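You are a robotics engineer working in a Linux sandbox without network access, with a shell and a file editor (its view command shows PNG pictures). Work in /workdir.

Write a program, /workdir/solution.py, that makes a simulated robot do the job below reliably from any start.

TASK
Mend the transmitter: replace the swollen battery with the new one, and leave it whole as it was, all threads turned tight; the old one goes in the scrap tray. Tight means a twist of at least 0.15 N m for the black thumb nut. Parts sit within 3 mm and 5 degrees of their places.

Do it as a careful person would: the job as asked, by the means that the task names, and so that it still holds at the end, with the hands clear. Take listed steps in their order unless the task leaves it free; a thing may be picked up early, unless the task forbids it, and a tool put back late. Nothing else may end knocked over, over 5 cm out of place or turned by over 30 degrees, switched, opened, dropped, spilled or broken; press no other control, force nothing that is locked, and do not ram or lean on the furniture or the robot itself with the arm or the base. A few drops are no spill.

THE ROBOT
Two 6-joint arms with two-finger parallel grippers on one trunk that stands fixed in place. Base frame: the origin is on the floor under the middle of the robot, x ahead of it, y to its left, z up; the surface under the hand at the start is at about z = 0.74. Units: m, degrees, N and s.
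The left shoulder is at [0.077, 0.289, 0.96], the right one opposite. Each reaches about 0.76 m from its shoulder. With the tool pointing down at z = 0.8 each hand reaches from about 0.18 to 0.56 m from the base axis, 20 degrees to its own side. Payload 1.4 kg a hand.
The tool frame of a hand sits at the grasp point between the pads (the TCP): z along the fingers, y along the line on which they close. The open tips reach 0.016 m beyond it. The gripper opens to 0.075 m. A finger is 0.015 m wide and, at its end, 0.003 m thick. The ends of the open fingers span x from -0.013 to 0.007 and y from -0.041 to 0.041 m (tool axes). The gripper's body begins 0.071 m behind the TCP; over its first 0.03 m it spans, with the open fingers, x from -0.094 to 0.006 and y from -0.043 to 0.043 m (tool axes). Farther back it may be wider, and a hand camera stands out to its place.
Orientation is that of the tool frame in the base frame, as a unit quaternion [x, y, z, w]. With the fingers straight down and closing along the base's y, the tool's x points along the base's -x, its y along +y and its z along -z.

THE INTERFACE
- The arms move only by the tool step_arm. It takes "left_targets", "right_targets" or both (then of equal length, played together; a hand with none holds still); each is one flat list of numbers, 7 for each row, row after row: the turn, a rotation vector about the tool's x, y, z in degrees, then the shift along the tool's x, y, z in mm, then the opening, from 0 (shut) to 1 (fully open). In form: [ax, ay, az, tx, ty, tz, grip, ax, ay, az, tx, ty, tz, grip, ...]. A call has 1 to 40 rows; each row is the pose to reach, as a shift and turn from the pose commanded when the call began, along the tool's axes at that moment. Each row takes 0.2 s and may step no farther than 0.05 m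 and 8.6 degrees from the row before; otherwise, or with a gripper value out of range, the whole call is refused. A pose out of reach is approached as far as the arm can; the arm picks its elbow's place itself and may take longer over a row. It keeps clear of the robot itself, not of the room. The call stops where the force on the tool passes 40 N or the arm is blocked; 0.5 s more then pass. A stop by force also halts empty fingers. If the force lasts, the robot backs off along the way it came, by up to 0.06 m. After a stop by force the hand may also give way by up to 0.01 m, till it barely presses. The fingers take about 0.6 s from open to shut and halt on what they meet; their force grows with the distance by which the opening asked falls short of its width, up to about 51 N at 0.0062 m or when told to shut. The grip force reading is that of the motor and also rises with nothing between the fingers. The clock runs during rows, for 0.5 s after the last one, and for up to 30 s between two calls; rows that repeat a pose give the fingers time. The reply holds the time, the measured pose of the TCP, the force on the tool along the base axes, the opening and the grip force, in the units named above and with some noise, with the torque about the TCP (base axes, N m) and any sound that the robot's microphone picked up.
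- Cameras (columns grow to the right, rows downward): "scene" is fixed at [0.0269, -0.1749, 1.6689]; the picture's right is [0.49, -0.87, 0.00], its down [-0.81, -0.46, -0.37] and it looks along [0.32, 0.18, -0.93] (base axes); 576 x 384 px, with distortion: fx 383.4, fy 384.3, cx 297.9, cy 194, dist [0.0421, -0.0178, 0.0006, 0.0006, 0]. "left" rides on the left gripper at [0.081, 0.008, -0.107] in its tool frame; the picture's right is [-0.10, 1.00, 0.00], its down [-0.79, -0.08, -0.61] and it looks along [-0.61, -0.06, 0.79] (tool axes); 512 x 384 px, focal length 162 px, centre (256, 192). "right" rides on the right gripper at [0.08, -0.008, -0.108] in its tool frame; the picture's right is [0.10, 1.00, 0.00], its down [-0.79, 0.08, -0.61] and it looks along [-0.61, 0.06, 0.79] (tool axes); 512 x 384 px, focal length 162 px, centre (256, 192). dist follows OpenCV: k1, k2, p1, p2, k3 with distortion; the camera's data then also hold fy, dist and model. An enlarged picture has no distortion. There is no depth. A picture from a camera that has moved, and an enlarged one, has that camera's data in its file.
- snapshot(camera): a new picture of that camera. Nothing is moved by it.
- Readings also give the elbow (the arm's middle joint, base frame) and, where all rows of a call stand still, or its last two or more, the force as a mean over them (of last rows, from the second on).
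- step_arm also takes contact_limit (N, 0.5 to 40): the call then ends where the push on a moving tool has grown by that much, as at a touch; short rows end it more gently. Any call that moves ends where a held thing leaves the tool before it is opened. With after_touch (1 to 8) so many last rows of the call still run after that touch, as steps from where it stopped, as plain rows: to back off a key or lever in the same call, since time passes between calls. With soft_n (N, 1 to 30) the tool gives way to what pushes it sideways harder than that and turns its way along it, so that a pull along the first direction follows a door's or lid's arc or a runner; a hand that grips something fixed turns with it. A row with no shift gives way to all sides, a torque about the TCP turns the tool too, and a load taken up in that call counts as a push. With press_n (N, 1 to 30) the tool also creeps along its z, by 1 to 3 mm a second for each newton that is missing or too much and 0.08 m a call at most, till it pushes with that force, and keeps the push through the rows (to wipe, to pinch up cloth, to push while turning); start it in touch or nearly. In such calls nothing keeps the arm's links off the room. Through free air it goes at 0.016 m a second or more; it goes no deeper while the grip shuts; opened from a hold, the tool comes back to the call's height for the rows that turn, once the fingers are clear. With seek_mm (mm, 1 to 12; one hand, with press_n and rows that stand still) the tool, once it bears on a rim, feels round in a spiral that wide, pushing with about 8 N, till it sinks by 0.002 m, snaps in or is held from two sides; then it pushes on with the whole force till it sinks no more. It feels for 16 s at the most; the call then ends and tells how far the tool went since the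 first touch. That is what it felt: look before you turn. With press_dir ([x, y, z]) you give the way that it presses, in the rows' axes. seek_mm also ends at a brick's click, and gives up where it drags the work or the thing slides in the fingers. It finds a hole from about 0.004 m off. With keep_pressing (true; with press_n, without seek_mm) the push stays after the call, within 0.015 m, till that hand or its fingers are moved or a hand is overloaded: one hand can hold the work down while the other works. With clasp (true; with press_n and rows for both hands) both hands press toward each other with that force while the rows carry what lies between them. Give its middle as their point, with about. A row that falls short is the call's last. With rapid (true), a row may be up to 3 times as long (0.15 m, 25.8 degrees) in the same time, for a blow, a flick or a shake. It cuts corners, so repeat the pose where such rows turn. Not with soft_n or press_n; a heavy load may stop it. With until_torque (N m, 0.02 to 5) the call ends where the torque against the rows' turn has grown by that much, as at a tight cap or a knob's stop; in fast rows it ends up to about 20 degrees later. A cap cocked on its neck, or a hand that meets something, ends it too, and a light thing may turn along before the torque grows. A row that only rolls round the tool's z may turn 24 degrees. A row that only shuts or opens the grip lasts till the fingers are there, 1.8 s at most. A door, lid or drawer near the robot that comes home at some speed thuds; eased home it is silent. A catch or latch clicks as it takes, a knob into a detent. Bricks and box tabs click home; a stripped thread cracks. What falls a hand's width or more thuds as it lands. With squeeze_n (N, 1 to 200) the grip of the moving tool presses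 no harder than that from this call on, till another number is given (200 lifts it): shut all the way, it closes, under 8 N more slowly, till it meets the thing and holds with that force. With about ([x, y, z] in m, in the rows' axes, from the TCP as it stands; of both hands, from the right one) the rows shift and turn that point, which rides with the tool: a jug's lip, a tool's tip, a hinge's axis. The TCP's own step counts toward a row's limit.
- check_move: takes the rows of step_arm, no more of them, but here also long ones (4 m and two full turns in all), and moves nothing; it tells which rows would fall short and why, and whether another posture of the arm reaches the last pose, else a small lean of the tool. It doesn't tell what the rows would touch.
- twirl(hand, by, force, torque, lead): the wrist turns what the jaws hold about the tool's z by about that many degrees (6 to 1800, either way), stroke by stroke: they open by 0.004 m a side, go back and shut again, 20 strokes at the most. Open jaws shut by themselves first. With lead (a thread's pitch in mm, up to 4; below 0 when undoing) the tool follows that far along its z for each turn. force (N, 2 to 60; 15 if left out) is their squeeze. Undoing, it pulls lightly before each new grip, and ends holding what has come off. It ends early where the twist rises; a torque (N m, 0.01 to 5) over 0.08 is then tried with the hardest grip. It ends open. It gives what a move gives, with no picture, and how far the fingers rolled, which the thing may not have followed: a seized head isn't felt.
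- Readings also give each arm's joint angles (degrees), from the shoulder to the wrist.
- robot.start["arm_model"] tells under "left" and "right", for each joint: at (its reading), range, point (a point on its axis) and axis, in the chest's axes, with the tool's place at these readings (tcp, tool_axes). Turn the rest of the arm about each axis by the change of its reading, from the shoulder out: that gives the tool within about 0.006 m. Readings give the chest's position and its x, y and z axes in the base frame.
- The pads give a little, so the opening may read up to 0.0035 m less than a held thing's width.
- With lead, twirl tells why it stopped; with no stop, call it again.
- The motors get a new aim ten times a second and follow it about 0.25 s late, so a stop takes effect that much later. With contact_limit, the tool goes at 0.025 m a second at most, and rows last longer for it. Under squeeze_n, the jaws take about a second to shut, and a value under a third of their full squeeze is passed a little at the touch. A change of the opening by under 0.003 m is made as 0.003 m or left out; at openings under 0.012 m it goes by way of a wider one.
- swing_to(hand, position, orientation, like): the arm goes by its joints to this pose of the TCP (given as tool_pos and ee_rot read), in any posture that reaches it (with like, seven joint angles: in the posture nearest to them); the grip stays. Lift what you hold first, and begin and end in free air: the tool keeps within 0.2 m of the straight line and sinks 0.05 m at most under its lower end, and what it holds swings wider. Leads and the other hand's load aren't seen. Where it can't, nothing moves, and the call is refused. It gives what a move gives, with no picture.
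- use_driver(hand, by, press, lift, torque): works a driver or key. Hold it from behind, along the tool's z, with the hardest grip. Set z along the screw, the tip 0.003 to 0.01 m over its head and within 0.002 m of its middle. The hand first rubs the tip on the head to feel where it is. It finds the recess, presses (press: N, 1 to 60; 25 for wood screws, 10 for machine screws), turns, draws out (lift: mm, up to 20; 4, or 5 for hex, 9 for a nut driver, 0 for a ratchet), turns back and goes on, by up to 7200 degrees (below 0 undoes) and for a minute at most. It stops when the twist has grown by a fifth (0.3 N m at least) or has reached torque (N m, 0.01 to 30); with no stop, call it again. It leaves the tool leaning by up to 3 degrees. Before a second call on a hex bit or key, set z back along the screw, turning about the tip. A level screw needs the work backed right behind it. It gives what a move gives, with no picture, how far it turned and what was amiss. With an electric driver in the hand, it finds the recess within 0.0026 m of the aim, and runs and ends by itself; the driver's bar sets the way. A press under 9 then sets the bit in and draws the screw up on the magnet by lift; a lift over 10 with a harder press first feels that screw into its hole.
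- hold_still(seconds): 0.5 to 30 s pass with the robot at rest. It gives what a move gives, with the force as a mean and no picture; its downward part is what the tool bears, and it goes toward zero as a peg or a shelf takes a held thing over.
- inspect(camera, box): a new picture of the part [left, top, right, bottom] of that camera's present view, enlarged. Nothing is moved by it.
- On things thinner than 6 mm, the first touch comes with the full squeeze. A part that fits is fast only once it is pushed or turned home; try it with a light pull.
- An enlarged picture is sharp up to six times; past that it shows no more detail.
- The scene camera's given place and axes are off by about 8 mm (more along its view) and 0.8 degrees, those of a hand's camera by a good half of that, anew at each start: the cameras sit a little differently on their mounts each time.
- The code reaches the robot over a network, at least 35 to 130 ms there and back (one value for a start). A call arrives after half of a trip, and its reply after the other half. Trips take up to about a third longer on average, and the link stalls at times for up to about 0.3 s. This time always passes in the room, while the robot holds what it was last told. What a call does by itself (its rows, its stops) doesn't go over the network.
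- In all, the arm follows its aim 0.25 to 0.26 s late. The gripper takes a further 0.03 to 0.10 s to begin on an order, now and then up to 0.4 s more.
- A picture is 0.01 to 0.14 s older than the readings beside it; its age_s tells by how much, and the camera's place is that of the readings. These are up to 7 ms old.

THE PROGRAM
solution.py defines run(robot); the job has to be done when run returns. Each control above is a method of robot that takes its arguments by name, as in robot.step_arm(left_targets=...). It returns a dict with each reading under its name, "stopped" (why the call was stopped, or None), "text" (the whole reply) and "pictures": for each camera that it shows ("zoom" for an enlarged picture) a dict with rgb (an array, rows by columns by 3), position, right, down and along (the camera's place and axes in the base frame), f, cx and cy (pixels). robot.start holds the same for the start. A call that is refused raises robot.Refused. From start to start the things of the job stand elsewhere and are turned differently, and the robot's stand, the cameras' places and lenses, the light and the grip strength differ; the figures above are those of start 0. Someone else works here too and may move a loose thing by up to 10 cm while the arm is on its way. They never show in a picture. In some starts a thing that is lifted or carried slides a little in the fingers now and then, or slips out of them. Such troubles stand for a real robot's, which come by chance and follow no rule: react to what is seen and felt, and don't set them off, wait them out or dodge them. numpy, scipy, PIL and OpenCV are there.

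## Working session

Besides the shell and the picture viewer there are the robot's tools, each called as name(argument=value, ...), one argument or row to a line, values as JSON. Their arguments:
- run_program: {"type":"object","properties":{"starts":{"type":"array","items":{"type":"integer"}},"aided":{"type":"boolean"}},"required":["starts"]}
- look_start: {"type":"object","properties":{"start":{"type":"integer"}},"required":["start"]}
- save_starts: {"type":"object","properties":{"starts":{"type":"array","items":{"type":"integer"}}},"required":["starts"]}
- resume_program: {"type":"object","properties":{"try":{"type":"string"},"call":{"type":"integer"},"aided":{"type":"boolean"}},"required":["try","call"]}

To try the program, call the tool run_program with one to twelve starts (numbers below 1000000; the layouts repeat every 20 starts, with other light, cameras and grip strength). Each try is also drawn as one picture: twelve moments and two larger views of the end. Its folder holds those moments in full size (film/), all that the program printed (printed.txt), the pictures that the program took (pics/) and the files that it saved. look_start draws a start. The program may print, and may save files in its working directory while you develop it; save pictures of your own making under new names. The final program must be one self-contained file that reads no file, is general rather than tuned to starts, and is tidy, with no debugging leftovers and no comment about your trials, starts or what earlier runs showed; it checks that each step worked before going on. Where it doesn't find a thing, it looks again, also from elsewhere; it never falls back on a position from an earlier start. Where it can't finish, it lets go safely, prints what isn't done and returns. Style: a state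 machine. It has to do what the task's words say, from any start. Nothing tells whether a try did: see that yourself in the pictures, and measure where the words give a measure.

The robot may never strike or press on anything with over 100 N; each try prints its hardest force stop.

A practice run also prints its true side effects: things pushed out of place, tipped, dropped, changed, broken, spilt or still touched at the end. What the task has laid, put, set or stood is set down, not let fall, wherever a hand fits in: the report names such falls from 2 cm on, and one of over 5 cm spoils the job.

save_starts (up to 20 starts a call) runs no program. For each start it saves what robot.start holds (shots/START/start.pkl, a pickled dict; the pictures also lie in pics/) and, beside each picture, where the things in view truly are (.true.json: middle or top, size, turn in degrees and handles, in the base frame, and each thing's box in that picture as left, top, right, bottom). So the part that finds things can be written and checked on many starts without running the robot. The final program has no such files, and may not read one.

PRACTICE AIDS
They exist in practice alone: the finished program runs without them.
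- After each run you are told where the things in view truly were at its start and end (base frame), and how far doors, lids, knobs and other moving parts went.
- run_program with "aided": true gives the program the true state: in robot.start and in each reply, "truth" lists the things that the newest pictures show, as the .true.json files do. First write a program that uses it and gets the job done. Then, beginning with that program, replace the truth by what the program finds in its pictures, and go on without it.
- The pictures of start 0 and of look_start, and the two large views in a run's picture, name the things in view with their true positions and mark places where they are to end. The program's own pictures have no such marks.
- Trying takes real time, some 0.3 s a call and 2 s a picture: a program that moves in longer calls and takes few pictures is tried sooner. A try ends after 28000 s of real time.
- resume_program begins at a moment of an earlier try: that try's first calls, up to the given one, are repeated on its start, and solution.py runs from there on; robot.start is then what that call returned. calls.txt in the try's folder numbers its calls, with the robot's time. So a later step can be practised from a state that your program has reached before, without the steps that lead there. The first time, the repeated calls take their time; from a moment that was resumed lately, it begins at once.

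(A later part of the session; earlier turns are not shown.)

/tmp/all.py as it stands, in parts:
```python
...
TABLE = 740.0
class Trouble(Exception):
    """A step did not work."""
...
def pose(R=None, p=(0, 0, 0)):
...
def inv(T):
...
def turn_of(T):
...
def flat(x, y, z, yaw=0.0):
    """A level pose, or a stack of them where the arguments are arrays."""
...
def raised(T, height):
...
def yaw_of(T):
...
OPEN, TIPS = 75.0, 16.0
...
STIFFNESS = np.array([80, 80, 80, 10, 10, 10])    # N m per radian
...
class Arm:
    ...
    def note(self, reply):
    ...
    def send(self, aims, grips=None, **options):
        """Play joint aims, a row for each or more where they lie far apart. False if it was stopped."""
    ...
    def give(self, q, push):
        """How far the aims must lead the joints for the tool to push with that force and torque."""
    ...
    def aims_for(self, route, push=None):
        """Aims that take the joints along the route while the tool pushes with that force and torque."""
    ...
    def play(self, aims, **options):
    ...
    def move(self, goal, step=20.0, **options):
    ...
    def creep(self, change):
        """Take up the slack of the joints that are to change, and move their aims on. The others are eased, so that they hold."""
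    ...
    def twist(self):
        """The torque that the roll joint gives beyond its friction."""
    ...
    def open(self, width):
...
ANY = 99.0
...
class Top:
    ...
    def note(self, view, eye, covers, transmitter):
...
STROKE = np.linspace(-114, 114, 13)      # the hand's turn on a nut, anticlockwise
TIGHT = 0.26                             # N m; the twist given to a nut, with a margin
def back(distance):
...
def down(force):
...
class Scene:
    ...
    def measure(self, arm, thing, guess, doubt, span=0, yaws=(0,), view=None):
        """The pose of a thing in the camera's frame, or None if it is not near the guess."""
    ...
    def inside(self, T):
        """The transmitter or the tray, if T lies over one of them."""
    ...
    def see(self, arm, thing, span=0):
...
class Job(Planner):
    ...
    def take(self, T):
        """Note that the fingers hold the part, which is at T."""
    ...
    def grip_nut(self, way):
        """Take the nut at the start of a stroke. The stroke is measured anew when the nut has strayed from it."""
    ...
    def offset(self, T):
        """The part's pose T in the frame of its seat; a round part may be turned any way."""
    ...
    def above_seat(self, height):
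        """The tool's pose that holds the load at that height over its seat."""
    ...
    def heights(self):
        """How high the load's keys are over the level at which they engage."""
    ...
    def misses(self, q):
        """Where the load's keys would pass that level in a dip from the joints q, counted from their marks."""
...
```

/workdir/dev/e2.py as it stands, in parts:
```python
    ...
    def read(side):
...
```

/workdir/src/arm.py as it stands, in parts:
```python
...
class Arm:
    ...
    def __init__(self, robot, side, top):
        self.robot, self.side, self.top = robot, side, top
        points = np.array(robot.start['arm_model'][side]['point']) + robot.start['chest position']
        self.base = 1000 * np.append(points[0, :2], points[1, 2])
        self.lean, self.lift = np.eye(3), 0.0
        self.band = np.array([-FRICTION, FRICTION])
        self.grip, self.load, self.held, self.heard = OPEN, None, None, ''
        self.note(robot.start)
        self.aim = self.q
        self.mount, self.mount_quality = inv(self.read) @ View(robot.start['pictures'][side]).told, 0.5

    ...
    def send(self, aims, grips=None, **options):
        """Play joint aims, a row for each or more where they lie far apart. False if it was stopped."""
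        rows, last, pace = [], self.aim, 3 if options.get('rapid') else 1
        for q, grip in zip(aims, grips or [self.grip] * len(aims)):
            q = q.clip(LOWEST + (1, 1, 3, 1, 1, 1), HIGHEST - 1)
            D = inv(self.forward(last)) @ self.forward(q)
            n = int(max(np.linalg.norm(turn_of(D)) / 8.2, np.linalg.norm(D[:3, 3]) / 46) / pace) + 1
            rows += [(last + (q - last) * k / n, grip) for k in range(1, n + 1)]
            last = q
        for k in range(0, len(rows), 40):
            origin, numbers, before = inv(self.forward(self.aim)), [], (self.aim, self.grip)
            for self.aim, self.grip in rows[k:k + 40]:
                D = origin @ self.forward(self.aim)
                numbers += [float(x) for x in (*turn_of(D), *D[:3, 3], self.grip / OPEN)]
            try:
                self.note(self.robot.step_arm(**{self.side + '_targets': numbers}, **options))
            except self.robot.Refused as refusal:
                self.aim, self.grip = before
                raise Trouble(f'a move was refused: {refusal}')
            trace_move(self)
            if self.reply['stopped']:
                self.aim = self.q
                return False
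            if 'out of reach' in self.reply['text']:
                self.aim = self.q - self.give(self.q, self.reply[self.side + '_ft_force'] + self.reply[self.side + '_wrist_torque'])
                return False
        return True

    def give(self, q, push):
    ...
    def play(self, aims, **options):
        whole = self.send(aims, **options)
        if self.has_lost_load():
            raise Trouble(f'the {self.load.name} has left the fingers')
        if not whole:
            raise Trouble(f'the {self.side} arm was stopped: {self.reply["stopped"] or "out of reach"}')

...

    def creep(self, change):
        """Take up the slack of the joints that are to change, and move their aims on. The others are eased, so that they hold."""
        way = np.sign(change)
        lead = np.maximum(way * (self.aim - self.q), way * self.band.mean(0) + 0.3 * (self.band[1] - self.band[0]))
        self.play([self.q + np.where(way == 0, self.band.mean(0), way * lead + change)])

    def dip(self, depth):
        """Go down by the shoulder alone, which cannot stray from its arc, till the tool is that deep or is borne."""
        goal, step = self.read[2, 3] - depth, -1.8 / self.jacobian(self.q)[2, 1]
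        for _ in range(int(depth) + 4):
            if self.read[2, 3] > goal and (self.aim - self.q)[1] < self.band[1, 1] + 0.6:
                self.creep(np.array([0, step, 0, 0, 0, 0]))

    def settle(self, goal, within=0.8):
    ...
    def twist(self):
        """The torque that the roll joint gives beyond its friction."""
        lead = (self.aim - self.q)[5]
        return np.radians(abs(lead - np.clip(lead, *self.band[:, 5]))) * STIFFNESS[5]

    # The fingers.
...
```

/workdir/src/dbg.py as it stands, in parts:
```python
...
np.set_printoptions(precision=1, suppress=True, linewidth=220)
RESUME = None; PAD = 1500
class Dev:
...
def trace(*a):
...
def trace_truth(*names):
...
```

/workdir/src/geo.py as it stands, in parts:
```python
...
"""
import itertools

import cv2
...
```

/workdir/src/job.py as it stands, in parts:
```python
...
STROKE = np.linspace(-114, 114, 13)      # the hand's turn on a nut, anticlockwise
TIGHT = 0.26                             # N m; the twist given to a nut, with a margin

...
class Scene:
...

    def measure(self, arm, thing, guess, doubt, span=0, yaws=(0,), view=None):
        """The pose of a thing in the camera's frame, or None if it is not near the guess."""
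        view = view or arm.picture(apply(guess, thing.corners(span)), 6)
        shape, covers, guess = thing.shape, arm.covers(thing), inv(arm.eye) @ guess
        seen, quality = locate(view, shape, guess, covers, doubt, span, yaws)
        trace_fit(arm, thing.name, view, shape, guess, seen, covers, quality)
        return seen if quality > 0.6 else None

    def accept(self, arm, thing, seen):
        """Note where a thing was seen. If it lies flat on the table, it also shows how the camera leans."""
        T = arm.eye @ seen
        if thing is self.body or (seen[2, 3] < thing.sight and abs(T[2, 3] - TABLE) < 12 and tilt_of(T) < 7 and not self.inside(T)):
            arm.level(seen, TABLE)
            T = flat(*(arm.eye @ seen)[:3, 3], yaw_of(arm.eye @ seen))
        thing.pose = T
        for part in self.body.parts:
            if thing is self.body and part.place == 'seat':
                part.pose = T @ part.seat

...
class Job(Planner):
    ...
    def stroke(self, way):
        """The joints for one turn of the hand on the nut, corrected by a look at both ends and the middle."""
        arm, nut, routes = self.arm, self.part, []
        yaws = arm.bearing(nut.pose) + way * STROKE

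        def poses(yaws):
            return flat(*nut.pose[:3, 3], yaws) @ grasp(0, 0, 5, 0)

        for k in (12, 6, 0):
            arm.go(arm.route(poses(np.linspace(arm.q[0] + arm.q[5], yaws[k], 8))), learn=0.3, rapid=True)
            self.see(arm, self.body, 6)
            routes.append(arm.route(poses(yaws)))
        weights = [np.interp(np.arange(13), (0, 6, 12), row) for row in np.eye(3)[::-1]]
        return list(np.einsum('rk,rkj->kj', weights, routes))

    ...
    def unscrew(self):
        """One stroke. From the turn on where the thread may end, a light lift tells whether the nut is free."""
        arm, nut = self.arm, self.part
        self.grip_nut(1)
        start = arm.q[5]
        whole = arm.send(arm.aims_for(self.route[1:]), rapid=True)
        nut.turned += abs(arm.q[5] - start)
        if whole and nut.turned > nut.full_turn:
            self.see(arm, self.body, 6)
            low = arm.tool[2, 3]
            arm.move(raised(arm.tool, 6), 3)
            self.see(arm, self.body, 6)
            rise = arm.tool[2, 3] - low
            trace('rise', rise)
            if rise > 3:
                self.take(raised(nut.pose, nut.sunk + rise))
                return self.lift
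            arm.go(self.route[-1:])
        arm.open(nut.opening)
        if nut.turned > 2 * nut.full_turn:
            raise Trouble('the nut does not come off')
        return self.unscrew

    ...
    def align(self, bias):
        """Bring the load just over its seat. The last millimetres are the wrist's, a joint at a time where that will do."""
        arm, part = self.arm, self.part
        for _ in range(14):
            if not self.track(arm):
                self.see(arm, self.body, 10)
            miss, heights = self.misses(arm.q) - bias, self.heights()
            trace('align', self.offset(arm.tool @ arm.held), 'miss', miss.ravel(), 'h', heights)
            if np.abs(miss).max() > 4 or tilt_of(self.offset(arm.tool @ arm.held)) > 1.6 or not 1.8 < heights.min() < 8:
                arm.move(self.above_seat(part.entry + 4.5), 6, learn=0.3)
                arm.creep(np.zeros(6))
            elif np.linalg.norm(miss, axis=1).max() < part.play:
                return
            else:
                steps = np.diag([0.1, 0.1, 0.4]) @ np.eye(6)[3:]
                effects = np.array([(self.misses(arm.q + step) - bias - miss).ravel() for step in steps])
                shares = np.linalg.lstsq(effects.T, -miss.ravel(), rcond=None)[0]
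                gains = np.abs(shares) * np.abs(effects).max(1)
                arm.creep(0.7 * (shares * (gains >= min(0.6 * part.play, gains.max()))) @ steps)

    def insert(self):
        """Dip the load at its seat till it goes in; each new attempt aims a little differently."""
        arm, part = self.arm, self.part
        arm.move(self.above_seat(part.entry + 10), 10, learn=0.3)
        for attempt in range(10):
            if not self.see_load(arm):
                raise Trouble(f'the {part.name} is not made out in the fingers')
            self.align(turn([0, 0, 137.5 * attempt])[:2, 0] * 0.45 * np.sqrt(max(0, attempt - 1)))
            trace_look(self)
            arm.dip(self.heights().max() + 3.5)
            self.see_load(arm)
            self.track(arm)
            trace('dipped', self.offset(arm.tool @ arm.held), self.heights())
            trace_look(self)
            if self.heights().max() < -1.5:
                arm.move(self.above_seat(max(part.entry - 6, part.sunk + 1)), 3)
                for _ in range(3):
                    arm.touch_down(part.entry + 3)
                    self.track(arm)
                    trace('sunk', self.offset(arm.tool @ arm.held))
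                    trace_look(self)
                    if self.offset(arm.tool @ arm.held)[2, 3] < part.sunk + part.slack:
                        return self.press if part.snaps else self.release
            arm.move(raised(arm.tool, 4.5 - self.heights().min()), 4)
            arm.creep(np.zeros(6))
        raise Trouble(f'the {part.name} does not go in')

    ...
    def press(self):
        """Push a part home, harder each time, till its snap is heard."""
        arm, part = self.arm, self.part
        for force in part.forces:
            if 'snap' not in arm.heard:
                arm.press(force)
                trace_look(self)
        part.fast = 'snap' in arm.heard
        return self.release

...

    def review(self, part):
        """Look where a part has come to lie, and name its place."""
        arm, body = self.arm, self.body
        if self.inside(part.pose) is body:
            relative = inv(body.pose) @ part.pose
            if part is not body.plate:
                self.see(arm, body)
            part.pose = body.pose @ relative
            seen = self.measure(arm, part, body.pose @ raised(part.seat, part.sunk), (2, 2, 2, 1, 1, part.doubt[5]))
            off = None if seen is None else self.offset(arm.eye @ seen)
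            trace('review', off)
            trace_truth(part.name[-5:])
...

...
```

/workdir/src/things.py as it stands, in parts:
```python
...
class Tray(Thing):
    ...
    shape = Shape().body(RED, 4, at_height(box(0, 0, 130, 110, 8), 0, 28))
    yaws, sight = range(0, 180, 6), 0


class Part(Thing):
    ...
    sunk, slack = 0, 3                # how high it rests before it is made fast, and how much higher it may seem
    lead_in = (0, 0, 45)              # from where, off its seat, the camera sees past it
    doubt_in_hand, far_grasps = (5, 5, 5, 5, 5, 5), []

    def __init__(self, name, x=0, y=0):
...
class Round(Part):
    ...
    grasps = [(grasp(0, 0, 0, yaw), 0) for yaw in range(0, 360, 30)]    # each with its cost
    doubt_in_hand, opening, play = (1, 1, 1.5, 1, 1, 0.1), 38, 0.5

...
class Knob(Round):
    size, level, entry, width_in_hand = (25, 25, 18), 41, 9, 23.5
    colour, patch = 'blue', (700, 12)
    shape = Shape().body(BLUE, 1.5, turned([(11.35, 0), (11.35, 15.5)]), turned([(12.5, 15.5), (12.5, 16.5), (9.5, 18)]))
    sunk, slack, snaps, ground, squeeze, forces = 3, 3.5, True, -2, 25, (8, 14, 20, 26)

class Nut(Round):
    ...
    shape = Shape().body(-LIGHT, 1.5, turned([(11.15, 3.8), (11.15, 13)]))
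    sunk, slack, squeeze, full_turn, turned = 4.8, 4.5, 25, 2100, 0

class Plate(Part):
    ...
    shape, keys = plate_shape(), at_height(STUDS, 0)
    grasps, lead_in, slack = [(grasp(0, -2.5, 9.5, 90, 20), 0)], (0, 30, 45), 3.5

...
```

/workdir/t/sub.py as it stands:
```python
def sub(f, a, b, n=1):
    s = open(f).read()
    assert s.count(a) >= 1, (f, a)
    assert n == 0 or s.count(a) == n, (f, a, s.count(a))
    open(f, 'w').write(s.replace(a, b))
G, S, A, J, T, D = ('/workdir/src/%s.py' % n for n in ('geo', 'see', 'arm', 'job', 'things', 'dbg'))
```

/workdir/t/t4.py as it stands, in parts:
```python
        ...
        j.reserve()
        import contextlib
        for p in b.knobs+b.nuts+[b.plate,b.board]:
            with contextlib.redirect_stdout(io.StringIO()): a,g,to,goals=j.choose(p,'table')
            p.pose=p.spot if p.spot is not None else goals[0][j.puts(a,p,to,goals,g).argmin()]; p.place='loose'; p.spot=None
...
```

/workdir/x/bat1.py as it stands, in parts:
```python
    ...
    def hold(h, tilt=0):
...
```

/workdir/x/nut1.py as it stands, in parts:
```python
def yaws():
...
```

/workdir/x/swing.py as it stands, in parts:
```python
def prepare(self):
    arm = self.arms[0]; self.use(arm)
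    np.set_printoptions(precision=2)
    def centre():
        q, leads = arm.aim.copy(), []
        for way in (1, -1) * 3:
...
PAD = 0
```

```bash
cd /workdir && python3 - <<'P'
exec(open('/workdir/t/sub.py').read())
# arm
sub(A, """            if self.reply['stopped']:
                self.aim = self.q
                return False
            if 'out of reach' in self.reply['text']:
                self.aim = self.q - self.give(self.q, self.reply[self.side + '_ft_force'] + self.reply[self.side + '_wrist_torque'])
                return False
        return True
""", '''            if self.reply['stopped'] or 'out of reach' in self.reply['text']:
                self.halt = self.reply['stopped'] or 'out of reach'
                self.rest()
                return False
        return True

    def rest(self):
        """Set the motors' aim to the present pose. After a stop it is not known, and rows count from it."""
        self.aim = self.q
        with contextlib.suppress(self.robot.Refused):
            self.note(self.robot.swing_to(hand=self.side, position=(self.read[:3, 3] / 1000).tolist(),
                                          orientation=Rotation.from_matrix(self.read[:3, :3]).as_quat().tolist(),
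                                          like=self.reply[self.side + '_joint angles']))
''')
sub(G, "import itertools\n", "import contextlib\nimport itertools\n")
sub(A, """was stopped: {self.reply["stopped"] or "out of reach"}')""", """was stopped: {self.halt}')""")
sub(A, "self.grip, self.load, self.held, self.heard = OPEN, None, None, ''", "self.grip, self.load, self.held, self.heard, self.halt = OPEN, None, None, '', ''")
sub(A, '''    def creep(self, change):
        """Take up the slack of the joints that are to change, and move their aims on. The others are eased, so that they hold."""
''', '''    def creep(self, change, ease=True):
        """Take up the slack of the joints that are to change, and move their aims on. The others hold best when eased."""
''')
sub(A, "self.play([self.q + np.where(way == 0, self.band.mean(0), way * lead + change)])", "self.play([np.where(way == 0, self.q + self.band.mean(0) if ease else self.aim, self.q + way * lead + change)])")
sub(A, """        for _ in range(int(depth) + 4):
            if self.read[2, 3] > goal and (self.aim - self.q)[1] < self.band[1, 1] + 0.6:
                self.creep(np.array([0, step, 0, 0, 0, 0]))
""", """        for k in range(int(depth) + 5):
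            if self.read[2, 3] > goal and (self.aim - self.q)[1] < self.band[1, 1] + 0.8:
                self.creep(np.array([0, step, 0, 0, 0, 0]), ease=k == 0)
""")
sub(A, '''        """The torque that the roll joint gives beyond its friction."""
        lead = (self.aim - self.q)[5]
        return np.radians(abs(lead - np.clip(lead, *self.band[:, 5]))) * STIFFNESS[5]
''', '''        """The torque against a clockwise turn of the hand, in N m."""
        return self.reply[self.side + '_wrist_torque'][2]

    def spin(self):
        """How far the upright hand is turned, anticlockwise."""
        return self.q[0] + self.q[5]
''')
# things
sub(T, "(25, 25, 18), 41, 9, 23.5", "(25, 25, 18), 41, 11, 23.5")
sub(T, "sunk, slack, snaps, ground, squeeze, forces = 3, 3.5, True", "sunk, slack, snaps, ground, squeeze, forces = 1, 4, True")
sub(T, "4.8, 4.5, 25, 2100, 0", "4.8, 3.5, 28, 2200, 0")
sub(T, "(0, 30, 45), 3.5", "(0, 30, 45), 4.5")
sub(T, "    yaws, sight = range(0, 180, 6), 0\n", "    doubt, yaws, sight = (ANY, ANY, 1.5, 1, 1, ANY), range(0, 180, 6), 0\n")
sub(T, "    lead_in = (0, 0, 45)              # from where, off its seat, the camera sees past it\n", "    lead_in = (0, 0, 45)              # from where, off its seat, the camera sees past it\n    hover, presses = 4.5, 0           # how high over its entry it is aligned; how often it was pressed\n")
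sub(T, "doubt_in_hand, opening, play = (1, 1, 1.5, 1, 1, 0.1), 38, 0.5", "doubt_in_hand, opening, play, hover = (1, 1, 1.5, 1, 1, 0.1), 38, 0.5, 3.5")
# job
sub(J, "TIGHT = 0.26  ", "TIGHT = 0.27  ")
sub(J, "def measure(self, arm, thing, guess, doubt, span=0, yaws=(0,), view=None):", "def measure(self, arm, thing, guess, doubt, span=0, yaws=(0,), view=None):")
sub(J, "return seen if quality > 0.6 else None", "return seen if quality > (0.52 if thing is arm.load else 0.6) else None")
sub(J, """            T = flat(*(arm.eye @ seen)[:3, 3], yaw_of(arm.eye @ seen))
""", """            T = flat(*(arm.eye @ seen)[:3, 3], yaw_of(arm.eye @ seen))
        elif thing is self.tray:
            T = flat(*T[:2, 3], TABLE, yaw_of(T))
""")
sub(J, "np.linspace(arm.q[0] + arm.q[5], yaws[k], 8)", "np.linspace(arm.spin(), yaws[k], 8)")
sub(J, """        start = arm.q[5]
        whole = arm.send(arm.aims_for(self.route[1:]), rapid=True)
        nut.turned += abs(arm.q[5] - start)
""", """        start = arm.spin()
        whole = arm.send(arm.aims_for(self.route[1:]), rapid=True)
        nut.turned += arm.spin() - start
""")
sub(J, """                self.take(raised(nut.pose, nut.sunk + rise))
""", """                nut.turned = nut.full_turn
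                self.take(raised(nut.pose, nut.sunk + rise))
""")
sub(J, """        arm = self.arm
        now = arm.tool @ arm.held
        return now @ inv(self.offset(now)) @ flat(0, 0, height) @ inv(arm.held)
""", """        arm, seat = self.arm, self.body.pose @ self.part.seat
        yaw = yaw_of(inv(seat) @ arm.tool @ arm.held) if isinstance(self.part, Round) else 0
        return seat @ flat(0, 0, height, yaw) @ inv(arm.held)
""")
sub(J, """not 1.8 < heights.min() < 8:
                arm.move(self.above_seat(part.entry + 4.5), 6, learn=0.3)
""", """not 0.4 < heights.min() / part.hover < 1.8:
                arm.move(self.above_seat(part.entry + part.hover), 6, learn=0.3)
""")
sub(J, """                arm.creep(0.7 * (shares * (gains >= min(0.6 * part.play, gains.max()))) @ steps)
""", """                arm.creep(0.7 * (shares * (gains >= min(0.6 * part.play, gains.max()))) @ steps)
        if np.abs(self.misses(arm.q)).max() > 6:
            raise Trouble(f'the {part.name} cannot be brought over its seat')
""")
sub(J, "if self.heights().max() < -1.5:", "if self.heights().max() < -1 and np.abs(self.misses(arm.q)).max() < 5:")
sub(J, "arm.move(raised(arm.tool, 4.5 - self.heights().min()), 4)", "arm.move(raised(arm.tool, part.hover - self.heights().min()), 4)")
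sub(J, "        part.fast = 'snap' in arm.heard\n", "        part.presses += 1\n        part.fast = 'snap' in arm.heard or part.presses > 3\n")
s = open(J).read()
s = s[:s.index("    def review(self, part):")] + '''    def seating(self, part, expected):
        """How high over its seat the camera finds a part; infinite if it is not in line with it."""
        arm, seat = self.arm, self.body.pose @ part.seat
        seen = self.measure(arm, part, raised(seat, expected), (2, 2, 2, 1, 1, part.doubt[5]))
        if seen is None:
            return np.inf
        off, eye = inv(seat) @ arm.eye @ seen, (inv(seat) @ arm.eye)[:3, 3]
        place, ray = off[:3, 3], off[:3, 3] - eye
        if part.size[0] < 30:    # the distance of a small thing is unsure, its direction is not
            place, off = place - ray * (place[:2] @ ray[:2]) / (ray[:2] @ ray[:2]), off @ flat(0, 0, 0, -yaw_of(off))
        trace('seating', part.name, place, turn_of(off))
        trace_truth(part.name[-5:])
        return place[2] if np.linalg.norm(place[:2]) < 3 and np.linalg.norm(turn_of(off)) < 4 else np.inf

    def review(self, part):
        """Look where a part has come to lie, and name its place."""
        arm, body = self.arm, self.body
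        if self.inside(part.pose) is body:
            relative = inv(body.pose) @ part.pose
            if part is not body.plate:
                self.see(arm, body)
            part.pose = body.pose @ relative
            if abs(self.seating(part, part.sunk) - part.sunk) < part.slack:
                part.place, part.pose = 'seat', body.pose @ part.seat
                part.fast = not part.snaps and not isinstance(part, Nut)
                if part is body.board:
                    self.seating(body.pad, 0)
                return
        self.see(arm, part, 6)
        if self.inside(part.pose) is self.tray:
            part.place = 'tray'

    def screw(self):
        """One quick stroke, as long as the thread has that much left."""
        arm, nut = self.arm, self.part
        if nut.turned < np.ptp(STROKE) + 100:
            return self.tighten
        self.grip_nut(-1)
        start = arm.spin()
        whole = arm.send(arm.aims_for(self.route[1:], down(2)), rapid=True, until_torque=0.18)
        nut.turned += arm.spin() - start
        trace('screwed', nut.turned, arm.twist())
        bears = not whole or arm.twist() > 0.18
        arm.open(nut.opening)
        return self.tighten if bears else self.screw

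    def tighten(self):
        """One slow stroke, in shorter steps once the nut bears, till the wrist feels it tight."""
        arm, nut = self.arm, self.part
        self.grip_nut(-1)
        start, route, k, twists = arm.spin(), np.array(self.route).T, 0, [0, 0]
        while k < len(STROKE) - 1 and np.mean(twists[-2:]) < TIGHT:
            k += 1 if twists[-1] < 0.1 else 0.3
            if not arm.send(arm.aims_for([np.array([np.interp(k, range(len(STROKE)), joint) for joint in route])], down(3))):
                break
            twists.append(arm.twist())
        nut.turned += arm.spin() - start
        trace('twists', nut.turned, [float(t) for t in twists], arm.width)
        arm.open(nut.opening)
        if np.mean(twists[-2:]) >= TIGHT:
            return self.check_nut
        if nut.turned < -nut.full_turn:
            nut.turned = nut.full_turn
            raise Trouble('the nut does not get tight')
        return self.screw

    def check_nut(self):
        """A tight nut must be down on the plate, and the plate down on the housing."""
        arm, nut = self.arm, self.part
        arm.move(arm.tool @ back(20), 10)
        self.see(arm, self.body, 6)
        if self.seating(nut, 0) > 3:
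            raise Trouble('the nut is not down on the plate')
        nut.fast = True
        if nut.turned > 700:
            self.body.new.fast = False
            raise Trouble('the plate stands too high, so the transmitter is opened again')
        nut.turned = 0
        return self.plan
'''
open(J, 'w').write(s)
sub(D, "RESUME = None; PAD = 1500", "RESUME = None; PAD = 1300")
P
cat > x/stop.py <<'P'
STOP = lambda job, name: job.troubles >= 4 or job.errands > 30
P
./build.sh x/stop.py
```

```text
(no output)
```

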